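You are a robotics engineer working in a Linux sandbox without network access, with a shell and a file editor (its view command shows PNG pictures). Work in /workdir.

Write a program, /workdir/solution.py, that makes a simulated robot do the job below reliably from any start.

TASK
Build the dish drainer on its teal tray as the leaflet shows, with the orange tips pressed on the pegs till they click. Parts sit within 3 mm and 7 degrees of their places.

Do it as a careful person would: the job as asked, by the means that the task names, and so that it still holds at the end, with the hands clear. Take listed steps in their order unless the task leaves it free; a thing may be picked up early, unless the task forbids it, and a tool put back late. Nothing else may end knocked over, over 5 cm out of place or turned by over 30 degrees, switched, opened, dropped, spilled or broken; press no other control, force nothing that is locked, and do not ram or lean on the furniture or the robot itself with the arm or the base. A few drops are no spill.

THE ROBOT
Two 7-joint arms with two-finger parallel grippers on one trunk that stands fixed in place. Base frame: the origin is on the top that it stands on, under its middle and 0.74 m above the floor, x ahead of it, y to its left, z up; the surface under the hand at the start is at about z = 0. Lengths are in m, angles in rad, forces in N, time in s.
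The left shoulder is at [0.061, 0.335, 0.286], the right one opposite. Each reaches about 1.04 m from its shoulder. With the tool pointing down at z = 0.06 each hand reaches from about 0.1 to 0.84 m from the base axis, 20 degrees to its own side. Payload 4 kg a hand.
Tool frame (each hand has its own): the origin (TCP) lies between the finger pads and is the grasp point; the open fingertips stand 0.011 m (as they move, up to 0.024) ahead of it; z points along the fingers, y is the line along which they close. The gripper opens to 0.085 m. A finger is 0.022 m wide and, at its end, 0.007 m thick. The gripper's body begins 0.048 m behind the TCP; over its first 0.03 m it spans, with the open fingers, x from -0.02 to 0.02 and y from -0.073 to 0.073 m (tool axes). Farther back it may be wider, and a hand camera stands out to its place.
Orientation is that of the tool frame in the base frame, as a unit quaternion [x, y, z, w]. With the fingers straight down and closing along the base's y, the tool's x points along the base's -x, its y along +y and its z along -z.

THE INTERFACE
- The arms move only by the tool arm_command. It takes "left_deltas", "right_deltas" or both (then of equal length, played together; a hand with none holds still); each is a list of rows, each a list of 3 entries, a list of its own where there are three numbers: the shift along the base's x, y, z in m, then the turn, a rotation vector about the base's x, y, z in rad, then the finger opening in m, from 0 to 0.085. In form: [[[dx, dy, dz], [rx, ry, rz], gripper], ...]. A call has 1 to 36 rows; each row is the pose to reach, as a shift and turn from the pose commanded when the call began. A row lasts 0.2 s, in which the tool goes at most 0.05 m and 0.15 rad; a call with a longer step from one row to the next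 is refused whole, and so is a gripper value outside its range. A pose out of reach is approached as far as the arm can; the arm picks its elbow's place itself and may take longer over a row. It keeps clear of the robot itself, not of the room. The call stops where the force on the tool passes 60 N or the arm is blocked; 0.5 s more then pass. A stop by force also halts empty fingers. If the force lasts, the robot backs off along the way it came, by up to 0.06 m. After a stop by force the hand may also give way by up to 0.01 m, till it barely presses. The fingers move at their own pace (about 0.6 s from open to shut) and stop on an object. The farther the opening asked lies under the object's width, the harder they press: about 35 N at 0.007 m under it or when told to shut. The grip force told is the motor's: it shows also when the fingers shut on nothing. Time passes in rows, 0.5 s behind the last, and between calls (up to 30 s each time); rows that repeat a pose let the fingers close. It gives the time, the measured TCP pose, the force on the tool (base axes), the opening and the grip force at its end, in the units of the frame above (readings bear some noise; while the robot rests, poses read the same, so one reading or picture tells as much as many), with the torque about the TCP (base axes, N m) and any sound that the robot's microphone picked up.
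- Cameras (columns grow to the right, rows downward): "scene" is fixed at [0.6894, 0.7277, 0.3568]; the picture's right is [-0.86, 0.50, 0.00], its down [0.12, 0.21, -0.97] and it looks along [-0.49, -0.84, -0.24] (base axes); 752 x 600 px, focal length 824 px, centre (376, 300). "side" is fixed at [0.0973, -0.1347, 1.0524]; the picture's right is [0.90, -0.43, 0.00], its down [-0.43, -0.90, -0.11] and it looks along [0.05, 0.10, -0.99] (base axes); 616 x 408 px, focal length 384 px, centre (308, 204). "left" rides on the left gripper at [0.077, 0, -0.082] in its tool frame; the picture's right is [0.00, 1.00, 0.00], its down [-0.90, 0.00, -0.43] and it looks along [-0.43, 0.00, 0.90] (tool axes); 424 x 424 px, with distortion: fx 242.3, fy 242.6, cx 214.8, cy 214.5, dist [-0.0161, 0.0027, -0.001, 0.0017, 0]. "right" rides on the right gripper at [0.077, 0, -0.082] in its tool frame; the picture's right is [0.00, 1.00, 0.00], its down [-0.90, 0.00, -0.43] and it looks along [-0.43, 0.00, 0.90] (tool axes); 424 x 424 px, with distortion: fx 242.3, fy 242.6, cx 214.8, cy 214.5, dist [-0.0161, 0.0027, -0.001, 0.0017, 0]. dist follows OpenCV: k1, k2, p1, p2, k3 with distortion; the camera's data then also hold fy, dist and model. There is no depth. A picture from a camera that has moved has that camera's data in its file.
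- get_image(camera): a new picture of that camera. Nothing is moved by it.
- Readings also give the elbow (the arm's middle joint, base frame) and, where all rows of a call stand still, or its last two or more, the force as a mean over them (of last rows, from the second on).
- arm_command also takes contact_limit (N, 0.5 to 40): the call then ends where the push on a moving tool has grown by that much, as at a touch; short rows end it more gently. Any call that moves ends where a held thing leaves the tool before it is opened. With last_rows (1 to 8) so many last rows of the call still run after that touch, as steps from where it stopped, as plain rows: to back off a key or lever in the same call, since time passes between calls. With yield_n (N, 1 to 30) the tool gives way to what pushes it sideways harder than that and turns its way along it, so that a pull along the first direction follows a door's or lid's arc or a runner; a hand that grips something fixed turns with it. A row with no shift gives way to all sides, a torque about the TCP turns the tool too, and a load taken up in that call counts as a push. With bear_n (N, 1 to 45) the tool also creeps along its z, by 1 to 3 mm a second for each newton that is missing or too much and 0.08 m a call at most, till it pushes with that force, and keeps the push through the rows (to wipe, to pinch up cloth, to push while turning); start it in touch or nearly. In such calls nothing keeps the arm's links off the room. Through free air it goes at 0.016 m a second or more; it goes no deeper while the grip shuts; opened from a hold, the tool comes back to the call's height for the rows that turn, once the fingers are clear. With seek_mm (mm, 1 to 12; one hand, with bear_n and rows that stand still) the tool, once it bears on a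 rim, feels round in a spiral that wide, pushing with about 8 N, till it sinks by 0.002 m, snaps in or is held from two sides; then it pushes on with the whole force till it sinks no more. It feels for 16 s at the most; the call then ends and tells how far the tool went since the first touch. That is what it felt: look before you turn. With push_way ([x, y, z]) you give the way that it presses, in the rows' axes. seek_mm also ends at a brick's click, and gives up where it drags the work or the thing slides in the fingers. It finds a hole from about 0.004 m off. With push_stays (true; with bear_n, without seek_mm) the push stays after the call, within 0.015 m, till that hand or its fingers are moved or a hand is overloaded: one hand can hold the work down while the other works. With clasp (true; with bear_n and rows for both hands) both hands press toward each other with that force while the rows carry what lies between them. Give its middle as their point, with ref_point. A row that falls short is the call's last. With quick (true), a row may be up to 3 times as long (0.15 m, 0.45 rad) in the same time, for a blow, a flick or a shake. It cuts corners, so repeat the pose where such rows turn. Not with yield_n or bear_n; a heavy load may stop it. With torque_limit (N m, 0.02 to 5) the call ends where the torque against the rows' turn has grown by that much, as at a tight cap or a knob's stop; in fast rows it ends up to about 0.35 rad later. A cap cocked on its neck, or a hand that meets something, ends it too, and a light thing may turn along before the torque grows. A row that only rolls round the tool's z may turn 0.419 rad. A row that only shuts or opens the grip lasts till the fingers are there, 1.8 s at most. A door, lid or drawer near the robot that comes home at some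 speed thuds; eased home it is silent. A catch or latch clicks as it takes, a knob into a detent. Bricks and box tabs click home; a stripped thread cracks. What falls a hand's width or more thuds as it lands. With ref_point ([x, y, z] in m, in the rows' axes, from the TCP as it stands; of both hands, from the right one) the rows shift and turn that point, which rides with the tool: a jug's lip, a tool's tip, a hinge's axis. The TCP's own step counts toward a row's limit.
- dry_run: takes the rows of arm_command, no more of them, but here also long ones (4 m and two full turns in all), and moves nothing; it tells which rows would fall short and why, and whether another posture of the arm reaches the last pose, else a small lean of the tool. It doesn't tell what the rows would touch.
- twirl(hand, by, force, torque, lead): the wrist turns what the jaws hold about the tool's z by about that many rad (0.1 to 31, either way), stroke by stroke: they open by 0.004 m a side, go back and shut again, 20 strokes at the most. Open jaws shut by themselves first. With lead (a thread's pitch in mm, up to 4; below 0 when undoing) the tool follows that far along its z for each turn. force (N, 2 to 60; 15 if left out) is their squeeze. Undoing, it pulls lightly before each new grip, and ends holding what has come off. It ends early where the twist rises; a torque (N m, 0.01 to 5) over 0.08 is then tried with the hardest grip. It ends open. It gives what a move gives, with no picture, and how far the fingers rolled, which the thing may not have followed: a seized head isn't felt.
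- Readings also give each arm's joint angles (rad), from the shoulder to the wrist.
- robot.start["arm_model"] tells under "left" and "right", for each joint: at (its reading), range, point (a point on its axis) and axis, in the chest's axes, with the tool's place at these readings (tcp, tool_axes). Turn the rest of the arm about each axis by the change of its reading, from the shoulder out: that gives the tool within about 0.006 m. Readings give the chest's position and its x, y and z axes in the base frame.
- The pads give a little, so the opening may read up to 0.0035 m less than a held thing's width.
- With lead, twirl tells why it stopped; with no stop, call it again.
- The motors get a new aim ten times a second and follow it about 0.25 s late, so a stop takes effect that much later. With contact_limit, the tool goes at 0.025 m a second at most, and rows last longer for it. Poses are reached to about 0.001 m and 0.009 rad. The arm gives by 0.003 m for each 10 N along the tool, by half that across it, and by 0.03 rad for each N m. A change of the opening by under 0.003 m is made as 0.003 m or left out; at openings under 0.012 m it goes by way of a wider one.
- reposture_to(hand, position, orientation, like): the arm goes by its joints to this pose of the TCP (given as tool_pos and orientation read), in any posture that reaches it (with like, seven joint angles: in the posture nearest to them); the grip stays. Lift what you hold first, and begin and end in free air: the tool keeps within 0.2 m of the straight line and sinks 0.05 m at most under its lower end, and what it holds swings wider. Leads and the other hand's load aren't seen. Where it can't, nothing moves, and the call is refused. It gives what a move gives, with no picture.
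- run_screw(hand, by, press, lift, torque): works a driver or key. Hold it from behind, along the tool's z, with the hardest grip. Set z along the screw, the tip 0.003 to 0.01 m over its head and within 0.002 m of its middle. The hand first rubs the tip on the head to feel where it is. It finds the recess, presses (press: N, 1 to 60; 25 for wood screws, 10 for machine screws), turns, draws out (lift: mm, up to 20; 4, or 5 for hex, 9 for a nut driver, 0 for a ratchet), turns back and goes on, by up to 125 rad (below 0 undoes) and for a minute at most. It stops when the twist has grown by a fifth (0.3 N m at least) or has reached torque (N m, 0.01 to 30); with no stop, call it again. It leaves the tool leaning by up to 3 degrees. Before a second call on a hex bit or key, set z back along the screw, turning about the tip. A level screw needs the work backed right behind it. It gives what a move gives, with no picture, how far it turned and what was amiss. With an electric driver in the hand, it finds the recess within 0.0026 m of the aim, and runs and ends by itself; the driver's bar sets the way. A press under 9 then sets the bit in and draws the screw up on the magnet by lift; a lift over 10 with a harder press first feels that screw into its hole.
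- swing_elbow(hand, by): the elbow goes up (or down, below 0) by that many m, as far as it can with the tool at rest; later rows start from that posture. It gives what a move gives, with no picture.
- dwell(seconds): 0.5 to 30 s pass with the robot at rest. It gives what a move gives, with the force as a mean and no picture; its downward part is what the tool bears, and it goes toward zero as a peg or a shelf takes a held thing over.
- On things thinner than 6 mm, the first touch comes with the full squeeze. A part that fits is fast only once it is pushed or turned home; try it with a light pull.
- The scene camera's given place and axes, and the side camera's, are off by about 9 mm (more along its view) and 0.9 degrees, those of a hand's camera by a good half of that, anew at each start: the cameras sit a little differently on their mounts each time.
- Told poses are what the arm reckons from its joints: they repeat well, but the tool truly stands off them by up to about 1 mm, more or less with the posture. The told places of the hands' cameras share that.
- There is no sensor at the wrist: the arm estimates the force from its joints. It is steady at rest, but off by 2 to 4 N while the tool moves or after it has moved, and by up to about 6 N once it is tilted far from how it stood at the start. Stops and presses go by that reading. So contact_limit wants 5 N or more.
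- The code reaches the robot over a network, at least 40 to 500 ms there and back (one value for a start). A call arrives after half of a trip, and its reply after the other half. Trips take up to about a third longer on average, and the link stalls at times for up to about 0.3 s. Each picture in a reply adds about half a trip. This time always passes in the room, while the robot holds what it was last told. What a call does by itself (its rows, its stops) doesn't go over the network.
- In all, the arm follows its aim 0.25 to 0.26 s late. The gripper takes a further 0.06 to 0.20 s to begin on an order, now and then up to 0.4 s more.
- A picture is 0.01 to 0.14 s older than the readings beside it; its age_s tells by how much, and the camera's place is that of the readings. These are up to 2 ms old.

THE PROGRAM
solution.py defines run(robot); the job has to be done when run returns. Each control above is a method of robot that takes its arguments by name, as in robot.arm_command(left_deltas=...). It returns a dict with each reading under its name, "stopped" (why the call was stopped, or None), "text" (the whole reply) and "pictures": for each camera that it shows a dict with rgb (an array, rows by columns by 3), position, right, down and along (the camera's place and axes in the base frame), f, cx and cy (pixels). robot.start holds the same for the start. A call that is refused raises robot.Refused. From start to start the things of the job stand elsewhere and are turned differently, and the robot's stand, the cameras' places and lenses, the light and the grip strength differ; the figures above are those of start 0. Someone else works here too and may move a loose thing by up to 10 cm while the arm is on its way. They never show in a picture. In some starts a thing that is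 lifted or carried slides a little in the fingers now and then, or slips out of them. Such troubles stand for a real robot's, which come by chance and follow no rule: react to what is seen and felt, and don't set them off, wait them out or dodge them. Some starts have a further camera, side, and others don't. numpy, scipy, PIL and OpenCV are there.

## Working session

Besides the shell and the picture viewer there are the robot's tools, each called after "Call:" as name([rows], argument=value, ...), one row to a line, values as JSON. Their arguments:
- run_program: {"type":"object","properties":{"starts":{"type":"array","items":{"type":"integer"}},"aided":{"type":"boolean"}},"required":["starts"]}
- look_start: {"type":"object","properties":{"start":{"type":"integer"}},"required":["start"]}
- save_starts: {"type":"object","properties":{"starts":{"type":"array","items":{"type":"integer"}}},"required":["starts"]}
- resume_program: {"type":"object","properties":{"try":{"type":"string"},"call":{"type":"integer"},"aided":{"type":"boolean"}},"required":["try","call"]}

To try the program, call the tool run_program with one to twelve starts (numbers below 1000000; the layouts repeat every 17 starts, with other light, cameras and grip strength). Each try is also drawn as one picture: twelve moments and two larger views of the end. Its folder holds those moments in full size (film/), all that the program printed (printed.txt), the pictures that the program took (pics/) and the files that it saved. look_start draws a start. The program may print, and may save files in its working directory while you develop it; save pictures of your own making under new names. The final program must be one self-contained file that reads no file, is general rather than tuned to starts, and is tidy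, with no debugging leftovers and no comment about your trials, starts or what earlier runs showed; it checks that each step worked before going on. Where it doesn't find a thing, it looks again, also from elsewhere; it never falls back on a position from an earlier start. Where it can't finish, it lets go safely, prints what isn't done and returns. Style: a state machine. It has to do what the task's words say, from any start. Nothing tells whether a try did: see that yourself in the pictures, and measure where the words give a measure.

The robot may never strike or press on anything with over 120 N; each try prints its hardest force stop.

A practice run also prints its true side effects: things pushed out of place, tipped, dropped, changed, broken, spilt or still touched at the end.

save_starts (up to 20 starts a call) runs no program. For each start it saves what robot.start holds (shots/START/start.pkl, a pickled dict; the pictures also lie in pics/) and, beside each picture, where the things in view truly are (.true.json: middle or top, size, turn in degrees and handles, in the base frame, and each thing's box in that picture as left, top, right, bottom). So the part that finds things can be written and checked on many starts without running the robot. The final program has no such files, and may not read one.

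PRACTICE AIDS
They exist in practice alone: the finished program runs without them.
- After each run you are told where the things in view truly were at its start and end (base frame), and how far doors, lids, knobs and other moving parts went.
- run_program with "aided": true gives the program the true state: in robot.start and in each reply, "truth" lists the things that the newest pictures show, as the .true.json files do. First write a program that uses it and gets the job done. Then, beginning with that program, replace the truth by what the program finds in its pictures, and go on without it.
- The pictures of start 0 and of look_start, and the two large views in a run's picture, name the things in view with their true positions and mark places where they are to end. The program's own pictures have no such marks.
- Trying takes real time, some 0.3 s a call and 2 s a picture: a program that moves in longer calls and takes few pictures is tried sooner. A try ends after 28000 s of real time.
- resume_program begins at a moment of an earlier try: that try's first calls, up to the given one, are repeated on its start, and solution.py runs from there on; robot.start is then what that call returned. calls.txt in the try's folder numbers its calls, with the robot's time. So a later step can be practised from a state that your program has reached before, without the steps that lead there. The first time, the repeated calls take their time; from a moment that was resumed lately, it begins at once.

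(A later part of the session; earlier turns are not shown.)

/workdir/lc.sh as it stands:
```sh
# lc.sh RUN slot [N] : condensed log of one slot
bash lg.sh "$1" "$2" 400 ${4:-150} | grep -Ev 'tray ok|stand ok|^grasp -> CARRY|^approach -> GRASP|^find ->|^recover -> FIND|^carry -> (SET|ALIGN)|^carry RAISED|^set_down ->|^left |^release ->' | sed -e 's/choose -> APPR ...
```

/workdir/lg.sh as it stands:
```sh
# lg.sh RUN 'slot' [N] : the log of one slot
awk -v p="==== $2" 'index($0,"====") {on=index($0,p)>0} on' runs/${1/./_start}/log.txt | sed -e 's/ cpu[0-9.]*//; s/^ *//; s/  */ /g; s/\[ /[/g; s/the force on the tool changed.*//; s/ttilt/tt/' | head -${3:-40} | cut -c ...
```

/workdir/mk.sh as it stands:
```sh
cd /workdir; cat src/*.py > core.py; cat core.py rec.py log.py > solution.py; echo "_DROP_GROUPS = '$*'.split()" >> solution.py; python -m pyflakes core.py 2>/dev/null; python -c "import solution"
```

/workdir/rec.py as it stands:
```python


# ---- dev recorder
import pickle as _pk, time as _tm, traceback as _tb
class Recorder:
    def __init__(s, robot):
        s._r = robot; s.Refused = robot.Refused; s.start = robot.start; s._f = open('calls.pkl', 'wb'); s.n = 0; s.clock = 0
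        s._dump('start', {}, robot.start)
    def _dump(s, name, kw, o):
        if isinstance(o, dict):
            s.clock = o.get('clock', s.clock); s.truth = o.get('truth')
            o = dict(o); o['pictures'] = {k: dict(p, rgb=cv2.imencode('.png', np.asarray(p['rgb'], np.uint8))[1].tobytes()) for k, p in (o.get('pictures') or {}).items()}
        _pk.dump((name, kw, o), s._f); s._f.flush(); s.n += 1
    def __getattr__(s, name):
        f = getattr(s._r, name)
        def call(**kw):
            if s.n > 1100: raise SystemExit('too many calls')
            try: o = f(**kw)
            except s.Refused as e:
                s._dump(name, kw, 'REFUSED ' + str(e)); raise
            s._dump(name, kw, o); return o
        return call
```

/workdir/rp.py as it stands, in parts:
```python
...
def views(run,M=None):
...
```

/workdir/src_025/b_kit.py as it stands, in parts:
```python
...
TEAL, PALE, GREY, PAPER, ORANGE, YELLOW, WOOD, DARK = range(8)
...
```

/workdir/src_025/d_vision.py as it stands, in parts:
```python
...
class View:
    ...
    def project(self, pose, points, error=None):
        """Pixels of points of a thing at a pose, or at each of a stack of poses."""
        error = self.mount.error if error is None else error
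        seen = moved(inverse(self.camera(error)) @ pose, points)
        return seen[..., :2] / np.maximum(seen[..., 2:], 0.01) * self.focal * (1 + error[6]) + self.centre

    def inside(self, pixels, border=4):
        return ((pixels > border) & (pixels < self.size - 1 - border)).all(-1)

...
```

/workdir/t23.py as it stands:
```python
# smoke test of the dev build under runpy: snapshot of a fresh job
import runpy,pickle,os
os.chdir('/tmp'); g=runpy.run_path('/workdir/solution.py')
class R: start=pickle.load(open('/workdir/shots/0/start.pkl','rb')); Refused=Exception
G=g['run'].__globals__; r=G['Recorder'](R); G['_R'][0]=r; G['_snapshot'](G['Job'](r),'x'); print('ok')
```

View /workdir/v/m1.png

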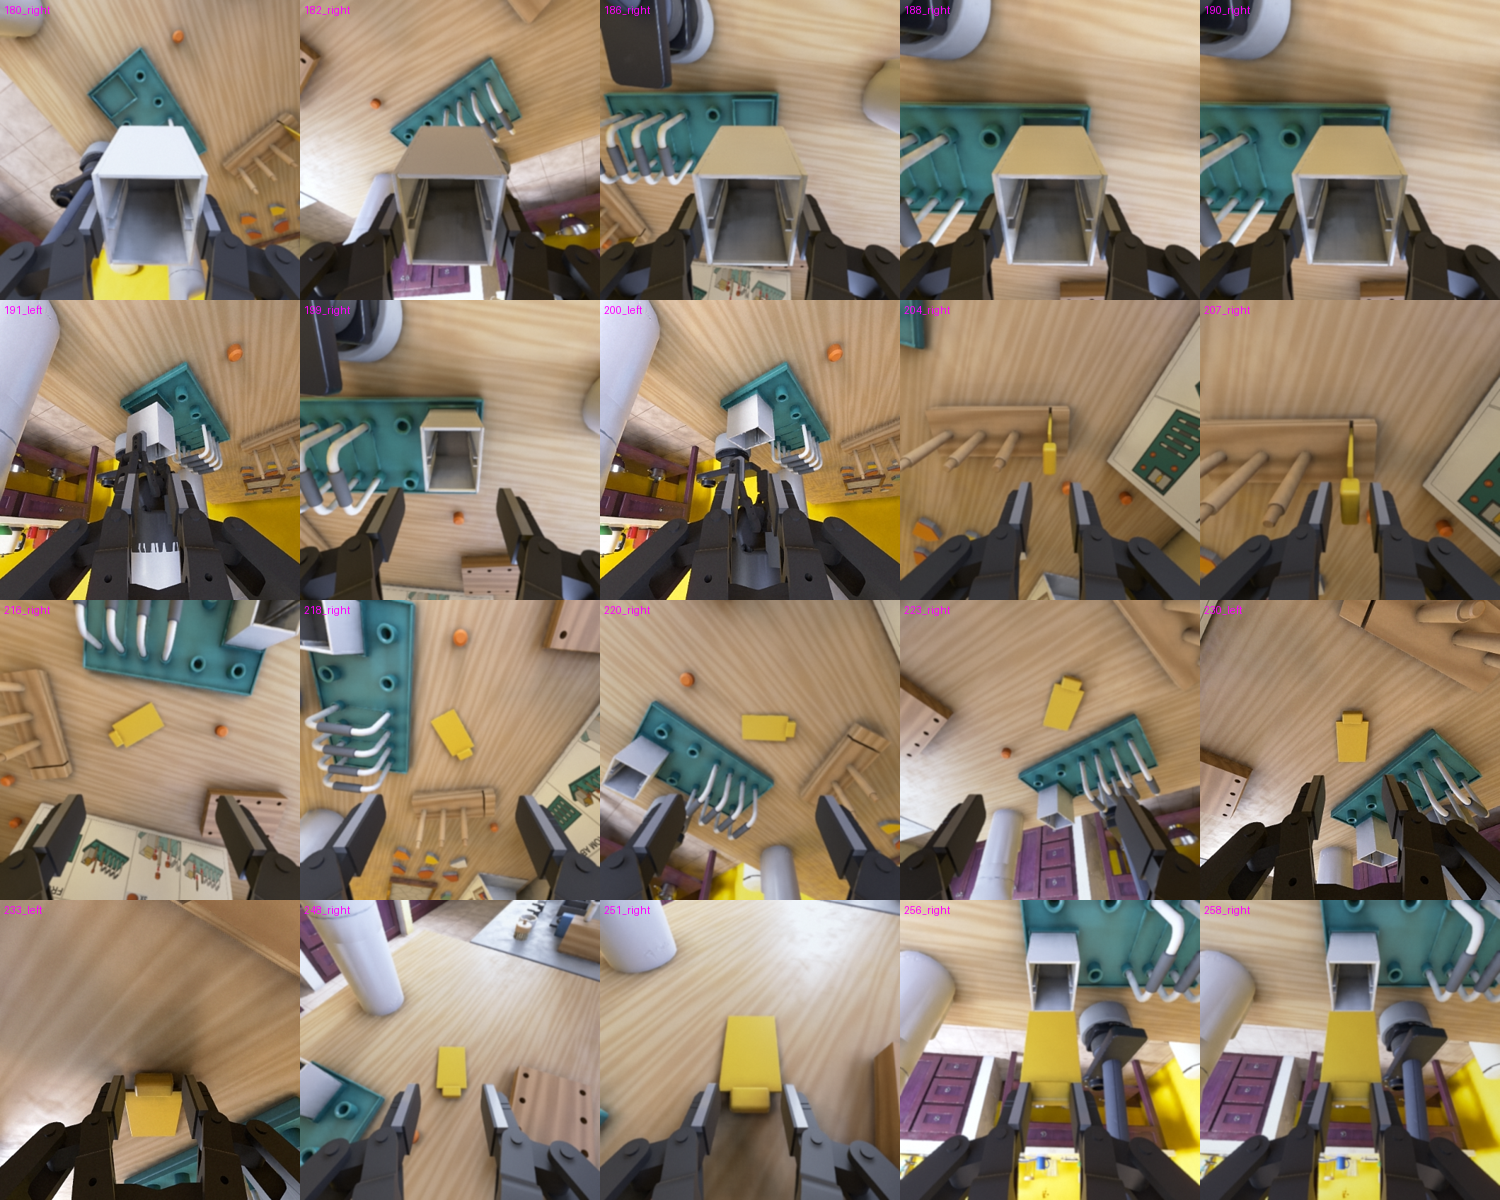

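```bash
cd /workdir; sh mk.sh hoop divider peg tip; echo "_ABORT=7" >> solution.py; python t23.py 2>&1 | tail -3
```

```text
ok
```

Call:
run_program(starts=[43,44,45,46,47,48], aided=true)

```text
start 43: the program ran to its end; ended at 719 s after 262 calls; force stops 0; side effects: none; picture: runs/026_start43/film.png
truly, at the start (base frame, m): drainer tray middle [0.284, -0.008, 0.017], turned -79.0 degrees; plate hoop middle [0.202, 0.379, 0.053], turned -104.0 degrees; plate hoop middle [0.193, 0.34, 0.053], turned -104.0 degrees; plate hoop middle [0.184, 0.301, 0.053], turned -104.0 degrees; plate hoop middle [0.174, 0.262, 0.053], turned -104.0 degrees; cup peg middle [0.217, -0.3, 0.061], turned -62.0 degrees; cup peg middle [0.256, -0.279, 0.061], turned -62.0 degrees; cup peg middle [0.294, -0.258, 0.061], turned -62.0 degrees; cutlery cup middle [0.561, -0.269, 0.039], turned 166.0 degrees; cup divider middle [0.335, -0.237, 0.055], turned -62.0 degrees; peg tip middle [0.441, -0.225, 0.009], turned 26.0 degrees; peg tip middle [0.291, 0.323, 0.009], turned -113.0 degrees; peg tip middle [0.11, 0.037, 0.009], turned 42.0 degrees; tile shard middle [0.405, -0.423, 0.007], turned -38.0 degrees; dish drainer leaflet middle [0.566, 0.038, 0.133], turned -94.0 degrees; peg block middle [0.277, -0.268, 0.014], turned -62.0 degrees
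truly, at the end (base frame, m): drainer tray middle [0.284, -0.008, 0.017], turned -79.0 degrees; plate hoop middle [0.282, 0.002, 0.059], turned -79.0 degrees; plate hoop middle [0.27, 0.067, 0.059], turned -79.0 degrees; plate hoop middle [0.276, 0.035, 0.059], turned -78.0 degrees; plate hoop middle [0.263, 0.098, 0.059], turned -79.0 degrees; cup peg middle [0.217, -0.3, 0.061], turned -62.0 degrees; cup peg middle [0.256, -0.279, 0.061], turned -62.0 degrees; cup peg middle [0.294, -0.258, 0.061], turned -62.0 degrees; cutlery cup middle [0.328, -0.097, 0.053], turned -79.0 degrees; cup divider middle [0.421, -0.34, 0.004], turned 60.0 degrees; peg tip middle [0.441, -0.225, 0.009], turned 26.0 degrees; peg tip middle [0.291, 0.323, 0.009], turned -113.0 degrees; peg tip middle [0.11, 0.037, 0.009], turned 42.0 degrees; tile shard middle [0.405, -0.423, 0.007], turned -38.0 degrees; tile shard middle [0.307, -0.423, 0.007], turned -120.0 degrees; tile shard middle [0.397, -0.516, 0.007], turned -100.0 degrees
t719 [hoop 1] DROP, [divider] DROP, set down, set down, SLIP, carry>lost divider, set down, set down, set down, ABORT

start 44: the program ran to its end; ended at 942 s after 302 calls; force stops 0; side effects: none; picture: runs/026_start44/film.png
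truly, at the start (base frame, m): drainer tray middle [0.217, 0.053, 0.017], turned -109.0 degrees; plate hoop middle [0.243, 0.374, 0.053], turned -86.0 degrees; plate hoop middle [0.246, 0.334, 0.053], turned -86.0 degrees; plate hoop middle [0.249, 0.294, 0.053], turned -86.0 degrees; plate hoop middle [0.252, 0.254, 0.053], turned -86.0 degrees; cup peg middle [0.18, -0.299, 0.061], turned -95.0 degrees; cup peg middle [0.224, -0.302, 0.061], turned -95.0 degrees; cup peg middle [0.268, -0.306, 0.061], turned -95.0 degrees; cutlery cup middle [0.208, -0.185, 0.039], turned 118.0 degrees; cup divider middle [0.314, -0.31, 0.055], turned -95.0 degrees; peg tip middle [0.44, 0.216, 0.009], turned 124.0 degrees; peg tip middle [0.349, 0.317, 0.009], turned 114.0 degrees; peg tip middle [0.375, -0.122, 0.009], turned -126.0 degrees; dish drainer leaflet middle [0.51, -0.029, 0.133], turned -88.0 degrees; tile shard middle [0.405, -0.424, 0.007], turned -38.0 degrees; tile shard middle [0.307, -0.423, 0.007], turned -120.0 degrees
truly, at the end (base frame, m): drainer tray middle [0.217, 0.053, 0.017], turned -109.0 degrees; plate hoop middle [0.231, 0.095, 0.059], turned -109.0 degrees; plate hoop middle [0.22, 0.062, 0.059], turned 71.0 degrees; plate hoop middle [0.241, 0.125, 0.059], turned -109.0 degrees; plate hoop middle [0.251, 0.155, 0.059], turned -109.0 degrees; cup peg middle [0.18, -0.299, 0.061], turned -95.0 degrees; cup peg middle [0.224, -0.303, 0.061], turned -95.0 degrees; cup peg middle [0.268, -0.306, 0.061], turned -95.0 degrees; cutlery cup middle [0.21, -0.047, 0.053], turned 71.0 degrees; cup divider middle [0.18, 0.007, 0.031], turned 113.0 degrees; peg tip middle [0.44, 0.216, 0.009], turned 124.0 degrees; peg tip middle [0.349, 0.317, 0.009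], turned 114.0 degrees; peg tip middle [0.375, -0.122, 0.009], turned -126.0 degrees; tile shard middle [0.215, -0.519, 0.007], turned -37.0 degrees; tile shard middle [0.306, -0.519, 0.007], turned -94.0 degrees; trivet frame middle [0.28, -0.69, 0.01], turned -90.0 degrees
t941 [hoop 4] DROP, set down, approach>lost hoop, set down, [cutlery cup] watch, [divider] DROP, choose>lost divider, choose>lost divider, choose>lost divider, ABORT

start 45: the program ran to its end; ended at 724 s after 240 calls; force stops 0; side effects: none; picture: runs/026_start45/film.png
truly, at the start (base frame, m): drainer tray middle [0.261, 0.034, 0.017], turned 58.0 degrees; plate hoop middle [0.336, 0.344, 0.053], turned -86.0 degrees; plate hoop middle [0.339, 0.304, 0.053], turned -86.0 degrees; plate hoop middle [0.341, 0.264, 0.053], turned -86.0 degrees; plate hoop middle [0.344, 0.224, 0.053], turned -86.0 degrees; cup peg middle [0.342, -0.23, 0.061], turned -98.0 degrees; cup peg middle [0.386, -0.236, 0.061], turned -98.0 degrees; cup peg middle [0.429, -0.243, 0.061], turned -98.0 degrees; cutlery cup middle [0.131, -0.187, 0.039], turned -29.0 degrees; cup divider middle [0.475, -0.25, 0.055], turned -98.0 degrees; peg tip middle [0.451, -0.124, 0.009], turned -103.0 degrees; peg tip middle [0.431, 0.028, 0.009], turned 64.0 degrees; peg tip middle [0.224, -0.173, 0.009], turned -82.0 degrees; peg block middle [0.41, -0.24, 0.014], turned -98.0 degrees; dish drainer leaflet middle [0.586, 0.125, 0.133], turned -95.0 degrees; tile shard middle [0.455, -0.423, 0.007], turned -38.0 degrees
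truly, at the end (base frame, m): drainer tray middle [0.261, 0.032, 0.017], turned 58.0 degrees; plate hoop middle [0.255, 0.022, 0.059], turned -122.0 degrees; plate hoop middle [0.238, -0.005, 0.059], turned -122.0 degrees; plate hoop middle [0.221, -0.032, 0.059], turned -122.0 degrees; plate hoop middle [0.203, -0.059, 0.059], turned -122.0 degrees; cup peg middle [0.342, -0.23, 0.061], turned -98.0 degrees; cup peg middle [0.386, -0.236, 0.061], turned -98.0 degrees; cup peg middle [0.429, -0.243, 0.061], turned -98.0 degrees; cutlery cup middle [0.291, 0.127, 0.053], turned -122.0 degrees; cup divider middle [0.409, -0.123, 0.011], turned -130.0 degrees; peg tip middle [0.451, -0.124, 0.009], turned -103.0 degrees; peg tip middle [0.431, 0.028, 0.009], turned 64.0 degrees; peg tip middle [0.224, -0.173, 0.009], turned -82.0 degrees; peg block middle [0.409, -0.24, 0.014], turned -98.0 degrees; dish drainer leaflet middle [0.586, 0.125, 0.133], turned -95.0 degrees; tile shard middle [0.265, -0.519, 0.007], turned -37.0 degrees
t722 [hoop 1] DROP, [divider] DROP, grasp>lost divider, choose>lost divider, choose>lost divider, choose>lost divider, choose>lost divider, choose>lost divider, ABORT

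start 46: the program ran to its end; ended at 731 s after 286 calls; force stops 0; side effects: none; picture: runs/026_start46/film.png
truly, at the start (base frame, m): drainer tray middle [0.338, -0.033, 0.017], turned -90.0 degrees; plate hoop middle [0.271, 0.291, 0.053], turned -95.0 degrees; plate hoop middle [0.268, 0.251, 0.053], turned -95.0 degrees; plate hoop middle [0.264, 0.211, 0.053], turned -95.0 degrees; plate hoop middle [0.261, 0.171, 0.053], turned -95.0 degrees; cup peg middle [0.226, -0.401, 0.061], turned -81.0 degrees; cup peg middle [0.269, -0.394, 0.061], turned -81.0 degrees; cup peg middle [0.313, -0.388, 0.061], turned -81.0 degrees; cutlery cup middle [0.383, -0.261, 0.039], turned -93.0 degrees; cup divider middle [0.358, -0.381, 0.055], turned -81.0 degrees; peg tip middle [0.163, 0.107, 0.009], turned -147.0 degrees; peg tip middle [0.477, -0.022, 0.009], turned -85.0 degrees; peg tip middle [0.276, -0.225, 0.009], turned -133.0 degrees; tile shard middle [0.455, -0.523, 0.007], turned -38.0 degrees; tile shard middle [0.447, -0.616, 0.007], turned -100.0 degrees; dish drainer leaflet middle [0.616, -0.073, 0.133], turned -92.0 degrees
truly, at the end (base frame, m): drainer tray middle [0.338, -0.033, 0.017], turned -90.0 degrees; plate hoop middle [0.338, -0.021, 0.059], turned 90.0 degrees; plate hoop middle [0.338, 0.012, 0.059], turned -90.0 degrees; plate hoop middle [0.338, 0.043, 0.059], turned -90.0 degrees; plate hoop middle [0.338, 0.075, 0.059], turned -90.0 degrees; cup peg middle [0.226, -0.401, 0.061], turned -81.0 degrees; cup peg middle [0.269, -0.394, 0.061], turned -81.0 degrees; cup peg middle [0.313, -0.388, 0.061], turned -81.0 degrees; cutlery cup middle [0.364, -0.128, 0.053], turned -90.0 degrees; cup divider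 middle [0.142, -0.201, 0.004], turned -90.0 degrees; peg tip middle [0.163, 0.107, 0.009], turned -147.0 degrees; peg tip middle [0.477, -0.022, 0.009], turned -85.0 degrees; peg tip middle [0.276, -0.225, 0.009], turned -133.0 degrees; peg block middle [0.293, -0.391, 0.014], turned -81.0 degrees; soap pump middle [0.375, 0.655, 0.079], turned -90.0 degrees; soap pump middle [0.435, 0.655, 0.079], turned -90.0 degrees
t731 [hoop 4] DROP, set down, set down, set down, [divider] DROP, set down, approach!, set down, set down, set down, set down, ABORT

start 47: the program ran to its end; ended at 1550 s after 607 calls; force stops 0; side effects: none; picture: runs/026_start47/film.png
truly, at the start (base frame, m): drainer tray middle [0.28, 0.12, 0.017], turned -176.0 degrees; plate hoop middle [0.187, 0.367, 0.053], turned -92.0 degrees; plate hoop middle [0.185, 0.327, 0.053], turned -92.0 degrees; plate hoop middle [0.184, 0.287, 0.053], turned -92.0 degrees; plate hoop middle [0.182, 0.247, 0.053], turned -92.0 degrees; cup peg middle [0.239, -0.17, 0.061], turned -89.0 degrees; cup peg middle [0.283, -0.169, 0.061], turned -89.0 degrees; cup peg middle [0.327, -0.168, 0.061], turned -89.0 degrees; cutlery cup middle [0.198, -0.023, 0.039], turned 110.0 degrees; cup divider middle [0.373, -0.166, 0.055], turned -89.0 degrees; peg tip middle [0.252, 0.444, 0.009], turned -166.0 degrees; peg tip middle [0.421, -0.048, 0.009], turned -160.0 degrees; peg tip middle [0.214, -0.266, 0.009], turned 37.0 degrees; dish drainer leaflet middle [0.574, 0.105, 0.133], turned -91.0 degrees; tile shard middle [0.405, -0.323, 0.007], turned -38.0 degrees; peg block middle [0.307, -0.168, 0.014], turned -89.0 degrees
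truly, at the end (base frame, m): drainer tray middle [0.28, 0.12, 0.017], turned -176.0 degrees; plate hoop middle [0.324, 0.123, 0.059], turned 4.0 degrees; plate hoop middle [0.292, 0.121, 0.059], turned -176.0 degrees; plate hoop middle [0.356, 0.126, 0.059], turned 4.0 degrees; plate hoop middle [0.388, 0.128, 0.059], turned 4.0 degrees; cup peg middle [0.182, 0.155, 0.067], turned -172.0 degrees; cup peg middle [0.241, 0.159, 0.067], turned 146.0 degrees; cup peg middle [0.247, 0.075, 0.067], turned -85.0 degrees; cutlery cup middle [0.186, 0.087, 0.053], turned -176.0 degrees; cup divider middle [0.186, 0.087, 0.065], turned -176.0 degrees; peg tip middle [0.252, 0.444, 0.009], turned -166.0 degrees; peg tip middle [0.247, 0.075, 0.116], turned -138.0 degrees; peg tip middle [0.182, 0.155, 0.116], turned 136.0 degrees; trivet frame middle [0.28, -0.59, 0.01], turned -90.0 degrees; tile shard middle [0.215, -0.419, 0.007], turned -37.0 degrees; tile shard middle [0.307, -0.419, 0.007], turned -94.0 degrees
t1549 [hoop 3] DROP, set down, set down, watch, [cutlery cup] watch, align>lost tray, watch, [divider] DROP, [peg 2] DROP, [peg 3] choose>lost peg, choose>lost peg, set down, watch, slid, slid, [tip 2] DROP, set down, watch, [tip 3] ABORT

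start 48: the program ran to its end; ended at 782 s after 280 calls; force stops 0; side effects: none; picture: runs/026_start48/film.png
truly, at the start (base frame, m): drainer tray middle [0.25, -0.024, 0.017], turned -3.0 degrees; plate hoop middle [0.277, 0.237, 0.053], turned -108.0 degrees; plate hoop middle [0.264, 0.199, 0.053], turned -108.0 degrees; plate hoop middle [0.252, 0.161, 0.053], turned -108.0 degrees; plate hoop middle [0.239, 0.123, 0.053], turned -108.0 degrees; cup peg middle [0.158, -0.348, 0.061], turned -90.0 degrees; cup peg middle [0.202, -0.348, 0.061], turned -90.0 degrees; cup peg middle [0.246, -0.348, 0.061], turned -90.0 degrees; cutlery cup middle [0.069, -0.449, 0.039], turned -89.0 degrees; cup divider middle [0.292, -0.348, 0.055], turned -90.0 degrees; peg tip middle [0.311, -0.193, 0.009], turned -159.0 degrees; peg tip middle [0.136, -0.228, 0.009], turned -141.0 degrees; peg tip middle [0.395, -0.375, 0.009], turned -92.0 degrees; dish drainer leaflet middle [0.526, -0.049, 0.133], turned -86.0 degrees; tile shard middle [0.405, -0.524, 0.007], turned -38.0 degrees; tile shard middle [0.307, -0.523, 0.007], turned -120.0 degrees
truly, at the end (base frame, m): drainer tray middle [0.25, -0.024, 0.017], turned -3.0 degrees; plate hoop middle [0.236, -0.023, 0.059], turned 177.0 degrees; plate hoop middle [0.206, -0.022, 0.059], turned 177.0 degrees; plate hoop middle [0.174, -0.02, 0.059], turned 177.0 degrees; plate hoop middle [0.142, -0.018, 0.059], turned -3.0 degrees; cup peg middle [0.157, -0.348, 0.061], turned -90.0 degrees; cup peg middle [0.201, -0.348, 0.061], turned -90.0 degrees; cup peg middle [0.245, -0.348, 0.061], turned -90.0 degrees; cutlery cup middle [0.348, -0.004, 0.053], turned -3.0 degrees; cup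 divider middle [0.203, 0.066, 0.021], turned 27.0 degrees; peg tip middle [0.311, -0.193, 0.009], turned -159.0 degrees; peg tip middle [0.136, -0.228, 0.009], turned -141.0 degrees; peg tip middle [0.395, -0.375, 0.009], turned -92.0 degrees; hoop block middle [0.258, 0.18, 0.013], turned -108.0 degrees; dish drainer leaflet middle [0.526, -0.049, 0.133], turned -86.0 degrees; tile shard middle [0.22, -0.521, 0.007], turned -94.0 degrees
t781 [hoop 1] DROP, [cutlery cup] grasp>lost cup, [divider] DROP, choose>lost divider, approach>lost divider, choose>lost divider, grasp>lost divider, ABORT
```

```bash
cd /workdir; for s in 43 46; do echo "== $s"; bash lc.sh 026.$s "divider" 50 170; done
```

```text
== 43
 #165 t437 divider right lean 0 w12 cost 0.5 at [336. -238. 8.] tilt 0.6
#167 divider ok v1 q0.75 s61 d[0.4 0.2 0. ] r0.7 tilt 0.6 err [0.2 -0.7 0.1] tt 0
#170 divider ok v1 q0.77 s77 d[-0.2 0.5 -0.3] r1.0 tilt 1.6 err [0.5 -0.8 -0.3] tt 0
DROPPED at row 6 of 11 [336. -131. 241.]
#185 rediscover divider True v4 err [-0.5 -0.6 0.1] tt 87
 #185 t480 divider right ASIDE 87.0 lean -75 w28 cost 5.0 at [324. -161. 2.] tilt 87.0
#187 divider ok v1 q0.46 s100 d[0.9 0.1 0.2] r0.5 tilt 87.3 err [0.4 -0.7 0.1] tt 87
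#190 divider ok v1 q0.58 s101 d[-2.3 0.4 -0.5] r0.5 tilt 86.9 err [-1.9 -0.3 -0. ] tt 87
 #197 t532 divider right ASIDE 87.0 lean -75 w28 cost 4.1 at [379. -317. 2.] tilt 87.1
#199 divider ok v1 q0.46 s97 d[0.2 -0.7 0.2] r0.3 tilt 87.3 err [0.6 -0.8 0.2] tt 87
#202 divider ok v1 q0.66 s105 d[-1.4 0.5 -0.5] r0.6 tilt 86.8 err [-0.8 -0.2 0.1] tt 87
#207 play [7] off [-0.1 0.3 2.7] F[-0.7, -0.4, 2.5] w28.1 
 #209 t563 divider right ASIDE 87.0 lean -75 w28 cost 4.1 at [380. -317. 1.] tilt 86.8
#211 divider ok v1 q0.51 s98 d[0.6 -1.2 0.6] r0.5 tilt 87.3 err [-0.2 -1.4 0.1] tt 87
#214 divider ok v1 q0.64 s102 d[-1.1 0.9 -0.4] r0.4 tilt 87.0 err [-1.3 -0.4 0. ] tt 87
#216 play [] off [-0.6 0. -0.1] F[-2.5, 0.3, -0.8] w17.9 the held thing left the tool; the commanded 
carry -> FIND #217 t582 
#226 rediscover divider True v4 err [-0.5 -0.3 0.1] tt 87
 #226 t604 divider right ASIDE 87.0 lean -75 w28 cost 4.0 at [379. -318. 2.] tilt 87.0
#229 divider ok v1 q0.53 s100 d[1.3 -0.2 0.2] r0.7 tilt 87.2 err [0.6 -1. 0.1] tt 87
#232 divider ok v1 q0.66 s109 d[-1.5 0.9 -0.4] r0.4 tilt 86.8 err [-0.9 -0.1 0.1] tt 87
#237 play [7] off [0.6 0.4 3.7] F[-1.2, -0.2, 2.4] w28.1 
 #239 t656 divider right ASIDE 87.0 lean -75 w28 cost 4.1 at [380. -317. 2.] tilt 87.1
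#241 divider ok v1 q0.53 s99 d[2. -0.5 -0.5] r1.0 tilt 87.3 err [0.3 -1.5 0.1] tt 87
#244 divider ok v1 q0.66 s105 d[-1.8 0.9 -0.5] r0.6 tilt 86.7 err [-1.4 -0.5 0.1] tt 87
 #251 t688 divider right ASIDE 87.0 lean -75 w28 cost 4.1 at [379. -318. 1.] tilt 86.9
#253 divider ok v1 q0.50 s98 d[0.6 -0.1 0.6] r0.9 tilt 87.4 err [0.1 -0.6 0.2] tt 87
#256 divider ok v1 q0.61 s102 d[-1.1 1. -0.7] r0.5 tilt 86.9 err [-1. 0.5 -0.1] tt 87
#261 play [7] off [0.7 0. 3. ] F[-1.4, 1.2, 2.2] w28.1 
== 46
 #199 t494 divider right lean 0 w12 cost 0.5 at [357. -380. 7.] tilt 0.3
#201 divider ok v1 q0.67 s58 d[0.6 -0.7 0. ] r0.6 tilt 0.2 err [0.4 -0.6 -0.2] tt 0
#204 divider ok v1 q0.75 s62 d[-0.6 1. -0.4] r1.2 tilt 1.4 err [0.2 -0.5 -0.6] tt 0
DROPPED at row 4 of 14 [372. -347. 241.]
#219 rediscover divider True v4 err [0. -0.7 0.1] tt 87
 #219 t532 divider right ASIDE 87.0 lean -60 w28 cost 17.8 at [444. -309. 2.] tilt 87.0
#221 divider ok v1 q0.41 s100 d[-0.2 0.4 -0.1] r0.0 tilt 87.0 err [-0.1 -0.3 -0. ] tt 87
#224 divider ok v1 q0.28 s95 d[-0.2 -1.7 0.5] r0.4 tilt 87.2 err [-0.1 -2.1 0.3] tt 87
#229 play [7] off [0. -0.7 3.4] F[-0.1, -0.2, 2.6] w28.1 
 #231 t579 divider left lean 30 w28 cost 12.6 at [114. -221. 2.] tilt 87.1
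#235 play [] off [139.4 91.2 188.8] F[-1.9, 0.7, 0.1] w42.5 SHORT [0.449, 1.143, -1.075, 0.346, 0.056, 2 
approach RAISED Blocked() line travel 1545
recover -> CHOOSE #236 t598 
 #236 t598 divider right ASIDE 87.0 lean -60 w28 cost 18.0 at [114. -221. 2.] tilt 87.1
#241 divider ok v1 q0.64 s99 d[-1.2 0.3 -0.1] r0.3 tilt 87.2 err [1.1 0. 0.3] tt 87
#244 divider ok v1 q0.56 s101 d[-4. -0. -0.8] r0.7 tilt 86.5 err [-2.9 -0.1 0.1] tt 87
#249 play [7] off [-0.7 -0.1 2.9] F[-0.6, -1.8, 2.6] w28.1 
 #251 t640 divider right ASIDE 87.0 lean -60 w28 cost 17.7 at [93. -200. 2.] tilt 87.0
#253 divider ok v1 q0.63 s101 d[3.9 -0.9 0.6] r0.6 tilt 87.5 err [1.3 -0.2 0.3] tt 87
#256 divider ok v1 q0.59 s93 d[-3.2 0.2 -0.9] r1.3 tilt 86.2 err [-2. -0. 0.4] tt 87
#261 play [7] off [-0.1 -0.3 3.6] F[-1.0, -1.6, 1.1] w28.1 
 #263 t670 divider right ASIDE 87.0 lean -60 w28 cost 17.7 at [94. -200. 2.] tilt 86.8
#265 divider ok v1 q0.63 s100 d[2.4 0.4 -0.4] r0.6 tilt 87.2 err [0.9 -0.3 0.2] tt 87
#268 divider ok v1 q0.53 s100 d[-3.3 -0.1 -0.6] r0.8 tilt 86.4 err [-2.5 -0.4 0.3] tt 87
#273 play [7] off [-0.2 0.2 3.3] F[-0.3, -3.8, 1.6] w28.1 
 #275 t701 divider right ASIDE 87.0 lean -60 w28 cost 17.7 at [93. -200. 2.] tilt 86.8
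#277 divider ok v1 q0.64 s100 d[3.6 -0.1 -0.1] r0.6 tilt 87.3 err [0.5 -0.5 0.2] tt 87
#280 divider ok v1 q0.60 s93 d[-3.1 0.1 -0.6] r1.1 tilt 86.2 err [-2.6 -0.4 0.5] tt 87
#285 play [7] off [-0.1 -0.6 3.7] F[-0.9, -3.2, 2.5] w28.1 
```

```bash
cd /workdir; for s in 44 45 48; do echo "== $s"; bash lg.sh 026.$s "divider" 60 200 | grep -E "rediscover|====|divider (ok|NO)|play|DROP" | tail -n +4 | head -14; done; echo; bash lg.sh 026.47 "tip 2" 200 160 | tail -12; python - <<'EOF'
from PIL import Image, ImageDraw
import glob
im=Image.new('RGB',(4*330,3*330))
for r,s in enumerate((44,45,48)):
    fs=sorted(glob.glob(f'runs/026_start{s}/pics/*.png'))
    fs=[f for f in fs if 'left' in f or 'right' in f]
    sel={44:fs[-12:-8],45:fs[-4:],48:fs[-8:-4]}[s]
    for c,f in enumerate(sel):
        p=Image.open(f).convert('RGB').resize((330,330)); ImageDraw.Draw(p).text((4,4),f'{s} '+f.split('/')[-1],fill=(255,0,255)); im.paste(p,(c*330,r*330))
im.save('v/m1.png')
EOF
```

```text
== 44
DROPPED at row 11 of 15 [210. -46. 240.]
#239 rediscover divider False v4 q0.33 e29 [179. 7. 31.] t90 | q0.29 e17 [180. 8. 34.] t91 | q0.29 e16 [163. 0. 31.] t91 err [29.2 -53.5 155.6] tt 90
#253 rediscover divider False v10 q0.33 e29 [179. 7. 32.] t90 | q0.29 e15 [163. 0. 31.] t91 | q0.16 e-28 [188. 1. 58.] t35 err [29.2 -53.5 155.6] tt 90
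#262 rediscover divider False v4 q0.27 e7 [180. 8. 31.] t93 | q0.00 e0 [635. -717. 18.] t93 | q0.00 e0 [611. -697. 16.] t96 err [29.2 -53.5 155.6] tt 90
#278 rediscover divider False v10 q0.32 e24 [179. 8. 32.] t90 | q0.06 e-27 [311. -310. 55.] t2 | q0.10 e-28 [339. -403. 33.] t134 err [29.2 -53.5 155.6] tt 90
#287 rediscover divider False v4 q0.28 e10 [179. 7. 30.] t88 | q0.24 e-3 [163. 0. 30.] t90 | q0.05 e-8 [312. -311. 55.] t0 err [29.2 -53.5 155.6] tt 90
#303 rediscover divider False v10 q0.40 e17 [196. -716. 19.] t75 | q0.38 e15 [193. -693. 8.] t98 | q0.38 e15 [193. -707. 7.] t99 err [29.2 -53.5 155.6] tt 90
== 45
DROPPED at row 6 of 18 [465. -131. 242.]
#180 rediscover divider True v4 err [0.7 0. -0.5] tt 95
choose -> APPROACH #180 t495 ==== divider left ASIDE 87.0 lean 105 w28 cost 5.1 at [449. -144. 16.] tilt 94.9
#185 divider ok v1 q0.55 s119 d[1.5 0.6 0.5] r0.6 tilt 94.8 err [2. 0.2 0. ] tt 95
#188 divider ok v1 q0.29 s123 d[-2. -5.1 -0.2] r2.6 tilt 94.9 err [2.2 1.8 1.8] tt 90
#201 rediscover divider True v4 err [2.1 0.3 -0.8] tt 90
#211 rediscover divider True v4 err [1.9 0.4 -0.7] tt 90
#221 rediscover divider True v4 err [1.7 0.4 -0.9] tt 90
#231 rediscover divider True v4 err [1.9 0.5 -0.9] tt 90
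#241 rediscover divider True v4 err [1.8 0.4 -0.8] tt 90
== 48
DROPPED at row 15 of 19 [348. -5. 240.]
#201 rediscover divider False v4 q0.29 e12 [211. 54. 24.] t77 | q0.21 e-8 [208. 57. 20.] t94 | q0.02 e-10 [291. -349. 55.] t0 err [145.4 -70.8 165.7] tt 77
#215 rediscover divider False v10 q0.40 e46 [203. 67. 20.] t78 | q0.40 e42 [194. 80. 16.] t102 | q0.34 e25 [191. 84. 13.] t109 err [145.4 -70.8 165.7] tt 77
#224 rediscover divider False v4 q0.39 e43 [192. 80. 17.] t104 | q0.32 e21 [210. 52. 23.] t79 | q0.24 e0 [209. 53. 26.] t86 err [145.4 -70.8 165.7] tt 77
#239 rediscover divider True v10 err [-1.6 -0.8 -1.4] tt 77
choose -> APPROACH #239 t604 ==== divider right ASIDE 87.0 lean -60 w46.6 cost 10.0 at [177. 104. 10.] tilt 78.1
#242 divider NO v1 q0.26 s103 d[1.5 0.7 0.1] r0.6 tilt 78.1 err [-0.5 -0.3 -1.3] tt 77
#251 rediscover divider False v4 q0.43 e67 [203. 67. 20.] t77 | q0.37 e44 [194. 81. 16.] t104 | q0.30 e17 [212. 52. 25.] t77 err [-1.6 -0.8 -1.4] tt 77
#266 rediscover divider False v10 q0.38 e49 [203. 66. 20.] t78 | q0.38 e45 [194. 81. 16.] t104 | q0.32 e26 [194. 81. 17.] t101 err [-1.6 -0.8 -1.4] tt 77
#275 rediscover divider True v4 err [-0.2 -0. -0.3] tt 77
choose -> APPROACH #275 t747 ==== divider left ASIDE 87.0 lean -60 w46.6 cost 10.4 at [178. 104. 10.] tilt 77.4
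#278 divider ok v1 q0.29 s105 d[0.6 0. 0.2] r0.4 tilt 77.5 err [0.2 -0.2 -0.2] tt 77
#281 divider NO v1 q0.26 s84 d[0.4 -1.1 -0.2] r0.2 tilt 77.3 err [0.6 -1.2 -0.3] tt 77

take_stock -> CHOOSE #580 t1486 
choose -> TAKE_STOCK #580 t1486 
#594 leaflet ok v6 q0.86 s57 d[0.6 -0.7 -0.5] r0.1 tilt 0.1
#594 leaflet ok v6 q0.64 s123 d[-0. 0.2 0.6] r0.3 tilt 0.2
search tip q0.28 s49 [206. -402. 0.] t0 | q0.26 s80 [419. -425. 1.] t0 | q0.22 s77 [382. -414. 0.] t0 | q0.20 s50 [230. -432. -0.] t0
take_stock -> CHOOSE #594 t1518 
choose -> TAKE_STOCK #594 t1518 
#608 leaflet ok v6 q0.85 s49 d[-0.1 -0.2 0.4] r0.1 tilt 0.1
#608 leaflet ok v6 q0.66 s106 d[-0.7 -0.3 -0.3] r0.3 tilt 0.1
search tip q0.29 s54 [206. -402. 0.] t0 | q0.28 s74 [231. -432. -0.] t0 | q0.26 s83 [418. -425. 1.] t0 | q0.22 s80 [378. -414. -2.] t0
take_stock -> CHOOSE #608 t1549 
choose -> TAKE_STOCK #608 t1549 
```

View /workdir/v/m1.png

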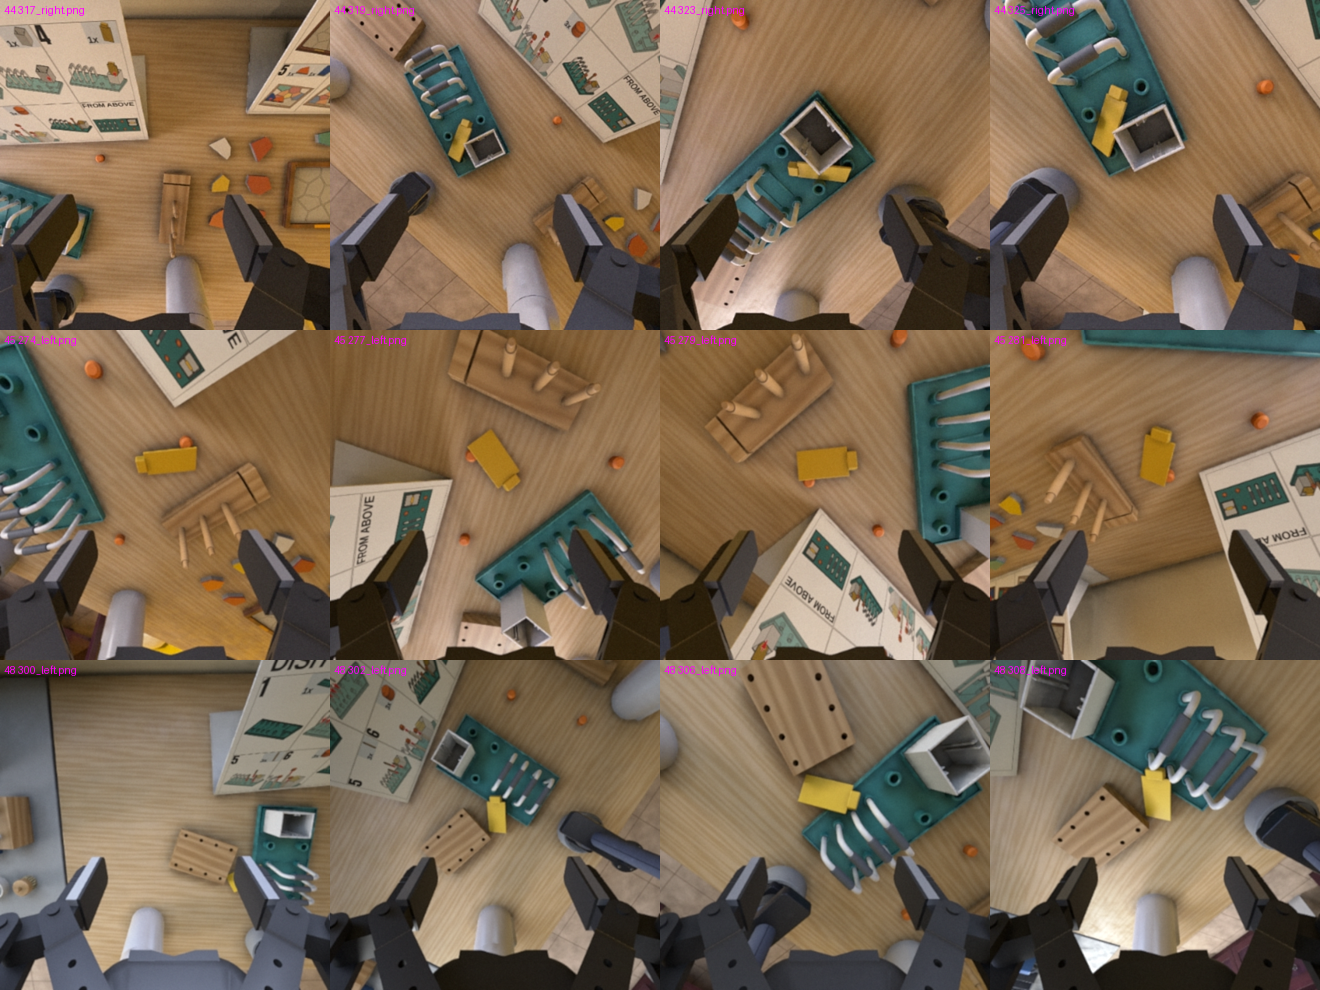

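```bash
cd /workdir; grep -nE "search|take_stock|survey|calibrate" runs/026_start47/log.txt | cut -c1-230 | head -20; cat t20.py; cat rp.py | head -40
```

```text
2:     search tray q0.44 s890 [285. 119.  -7.] t1 | q0.43 s891 [285. 119.  -7.] t1 | q0.21 s905 [285. 127.   1.] t1 | q0.21 s905 [285. 127.   1.] t1 | q0.09 s824 [346.  62.  -3.] t1
3:     search leaflet q0.80 s25 [ 580. -583.   -1.] t1 | q0.80 s25 [ 579. -583.   -0.] t0 | q0.72 s21 [ 580. -692.    0.] t0 | q0.72 s21 [ 580. -690.    1.] t1 | q0.71 s40 [ 581. -588.    1.] t0
4:  survey -> CALIBRATE #19 t51 cpu8.2 
5:  calibrate -> CALIBRATE #29 t82 cpu1.2 {'left': array([0., 0., 0., 0., 0., 0., 0.]), 'right': array([ 2.2, -1.5,  1.6,  0. ,  0.4,  0.2, -0.2])}
6:  calibrate -> TAKE_STOCK #43 t122 cpu1.4 {'left': array([ 2.7,  6.7, -0.5,  0.1,  0. , -0.4, -0.5]), 'right': array([ 2.2, -1.5,  1.6,  0. ,  0.4,  0.2, -0.2])}
9:     search hoop stand q0.60 s1462 [184. 305.  -0.] t1 | q0.60 s1462 [184. 305.  -0.] t1 | q0.60 s1462 [185. 305.  -0.] t0 | q0.59 s1410 [185. 305.   0.] t0 | q0.24 s1371 [159. 316.   1.] t0
10:     search peg stand q0.51 s848 [ 309. -169.    1.] t0 | q0.46 s155 [ 521. -559.   -1.] t0 | q0.44 s162 [ 513. -569.    0.] t0 | q0.36 s68 [ 538. -571.    1.] t0 | q0.31 s188 [ 490. -562.   -0.] t0
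11:     search cup q0.66 s466 [199. -25.  -0.] t0 | q0.66 s466 [199. -25.  -0.] t1 | q0.66 s466 [199. -25.  -0.] t0 | q0.39 s487 [203. -16.  -0.] t1 | q0.29 s495 [199. -23.  -1.] t0
12:     search tip q0.55 s101 [ 215. -266.    1.] t0 | q0.53 s175 [422. -49.  -1.] t0 | q0.30 s93 [252. 444.   0.] t0 | q0.25 s64 [ 231. -430.    0.] t0 | q0.24 s98 [ 419. -426.    1.] t0
13:  take_stock -> TAKE_STOCK #43 t122 cpu22.9 
16:     search tip q0.27 s69 [ 230. -431.   -1.] t0 | q0.27 s49 [ 207. -401.    0.] t0 | q0.27 s80 [ 419. -425.    1.] t0 | q0.21 s78 [ 381. -414.   -0.] t0
17:  take_stock -> TAKE_STOCK #58 t183 cpu1.1 
20:     search tip q0.31 s76 [ 232. -431.   -0.] t0 | q0.21 s106 [ 206. -400.   -1.] t0 | q0.16 s88 [ 411. -404.    0.] t0 | q0.16 s109 [ 232. -334.    1.] t0
21:  take_stock -> CHOOSE #73 t214 cpu1.1 
158:     search tray q0.74 s347 [281. 120.   1.] t0 | q0.74 s348 [281. 120.   1.] t0 | q0.59 s356 [281. 119.   1.] t0 | q0.35 s305 [209. 113.   1.] t0 | q0.28 s338 [349.  62.   1.] t0
394:     search tip q0.23 s78 [ 211. -427.    0.] t0 | q0.23 s90 [ 418. -426.   -0.] t0 | q0.22 s76 [ 207. -404.    2.] t0 | q0.16 s75 [ 224. -334.    1.] t0
395:  take_stock -> CHOOSE #536 t1392 cpu1.4 
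399:     search tip q0.28 s72 [ 206. -403.    0.] t0 | q0.26 s64 [ 232. -432.    0.] t0 | q0.24 s80 [ 419. -426.    0.] t0 | q0.17 s76 [ 224. -334.    1.] t0
400:  take_stock -> CHOOSE #551 t1424 cpu1.4 
404:     search tip q0.29 s48 [ 206. -402.    0.] t0 | q0.24 s81 [ 418. -426.    1.] t0 | q0.21 s78 [ 379. -414.   -1.] t0 | q0.19 s42 [ 231. -432.    0.] t0
# offline rediscover on recorded finds
from fv import *
import core
ALL={s.name:s for s in (*KINDS,LEAFLET,WALL)}
def finds(run):
    f=open(f'runs/{run}/finds.pkl','rb'); L=[]
    while True:
        try: L.append(pickle.load(f))
        except Exception: return L
def scene(run,d):
    T=Table(); T.bodies=[Body(ALL[n],p) for n,p,l in d['bodies']]; T.lost=[b for b,(n,p,l) in zip(T.bodies,d['bodies']) if l]
    return T,T.bodies[d['body']],getviews(run,d)
if __name__=='__main__':
    ims=[]
    for a in sys.argv[1:]:
        p=a.split(':'); run=p[0].replace('.','_start')
        for d in finds(run):
            if len(p)>1 and d['n']!=int(p[1]): continue
            T,b,V=scene(run,d); A=[]; f0=core.fit
            def f(*a): r=f0(*a); A.append(r); return r
            core.fit=f; t=time.time(); ok=T.rediscover(b,V,d['seats']); core.fit=f0
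            tr={(tuple(np.round(np.array(t['centre'])*1000).astype(int).tolist()),t['tilt']) for v in V for t in v.all or [] if SH.get(t['name']) is b.shape}
            print(run,d['n'],b.shape.name,ok,f'{time.time()-t:.0f}s truth',tr)
            for r in sorted(A,key=lambda r:-r.evidence): print(f'   q{r.quality:.2f} e{r.evidence:.0f}',(moved(r.pose,b.shape.middle[None])[0]*1000).round(),round(math.degrees(math.acos(min(r.pose[2,2],1)))))
            ims+=[draw(v,[(b.shape,b.pose,T.solids(b))],k=2,crop=500) for v in V[:3]]
    mont(ims,'v/m1.png',3,1 if len(ims)<10 else 0.7)
from tv import *
import sys
def calls(run):
    f=open(f'runs/{run}/calls.pkl','rb'); L=[]
    while True:
        try: n,kw,o=pickle.load(f)
        except Exception: return L
        if isinstance(o,dict):
            for p in o['pictures'].values(): p['rgb']=cv2.imdecode(np.frombuffer(p['rgb'],np.uint8),1)
        L.append((n,kw,o))
def views(run,M=None):
    M=M or {h:Mount() for h in HANDS}; V=[]; w={h:0.085 for h in HANDS}
    for i,(n,kw,o) in enumerate(calls(run)):
        if not isinstance(o,dict): continue
        for h in HANDS: w[h]=o.get(h+'_width',w[h])
        if n=='get_image':
            h=kw['camera']; v=View(o['pictures'][h],M[h],w[h]); v.h=h; v.rgb=o['pictures'][h]['rgb']; v.i=i
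            v.truth=[(SH[t['name']],foot(t),t) for t in o.get('truth') or [] if t['name'] in SH]; v.all=o.get('truth'); V.append(v)
    return V,M
```

```bash
cd /workdir; cat fv.py; cat > t28.py <<'EOF'
from fv import *
V,M=views('026_start47')
V=[v for v in V if v.i<75]
M['left'].error=np.array([2.7,6.7,-0.5,0.1,0,-0.4,-0.5])/[1e3,1e3,1e3,57,57,57,100]
ims=[]
from PIL import Image, ImageDraw
sel=[]
for v in V:
    px=v.project(np.eye(4),np.array([[0.252,0.444,0.009]]))[0]
    if v.inside(px) and v.h=='left': sel.append((v,px))
im=Image.new('RGB',(5*280,2*280+280))
for k,(v,px) in enumerate(sel[:10]):
    p=Image.fromarray(v.rgb); d=ImageDraw.Draw(p); d.ellipse([*(px-14),*(px+14)],outline=(255,0,255)); p=p.resize((280,280)); ImageDraw.Draw(p).text((3,3),str(v.i),fill=(255,0,255)); im.paste(p,(k%5*280,k//5*280))
    x,y=px.round().astype(int); c=np.array(Image.fromarray(np.uint8(np.clip(v.soft*120,0,255))).crop((x-14,y-14,x+14,y+14)).resize((140,140),0)); m=np.array(Image.fromarray(np.uint8(v.colours[ORANGE]*255)).convert('RGB').crop((x-14,y-14,x+14,y+14)).resize((140,140),0))
    im.paste(Image.fromarray(np.r_[c,m]),(k*140,560))
im.save('v/m1.png')
EOF
python t28.py
```

```text
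# fv.py RUN n[:name] ... : overlays of the fits made at these calls
from rp import *
NAME={s.name:s for s in KINDS}
def fits(run):
    f=open(f'runs/{run}/fits.pkl','rb'); L=[]
    while True:
        try: d=pickle.load(f)
        except Exception: return L
        s=Shape(d['name'],0); s.solids=Solids(*d['solids']); s.edges=d['edges'].astype(float); d['shape']=s; d['others']=Solids(*d['others']); L.append(d)
_C={}
def getviews(run,d):
    if run not in _C: _C.clear(); _C[run]=calls(run)
    L=_C[run]; V=[]
    for n,e in d['views']:
        name,kw,o=L[n-1]; h=kw['camera']; w=next(x[2][h+'_width'] for x in L[n-1::-1] if isinstance(x[2],dict) and h+'_width' in x[2])
        v=View(o['pictures'][h],Mount(e),w); v.all=o.get('truth'); V.append(v)
    return V
if __name__=='__main__':
    run=sys.argv[1]; F=fits(run); ims=[]
    for a in sys.argv[2:]:
        n=int(a.split(':')[0]); D=[d for d in F if d['n']==n][::-1]
        if ':' in a: D.sort(key=lambda d:not d['name'].startswith(a.split(':')[1]))
        v=getviews(run,D[0])[0]; seen=set(); items=[]
        for d in D:
            if d['name'] not in seen: items.append((d['shape'],d['result'],d['others'])); seen.add(d['name'])
        ims.append(draw(v,items,k=4,crop=800))
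    mont(ims,'v/m1.png',2 if len(ims)<5 else 3,1 if len(ims)<5 else 0.7)
```

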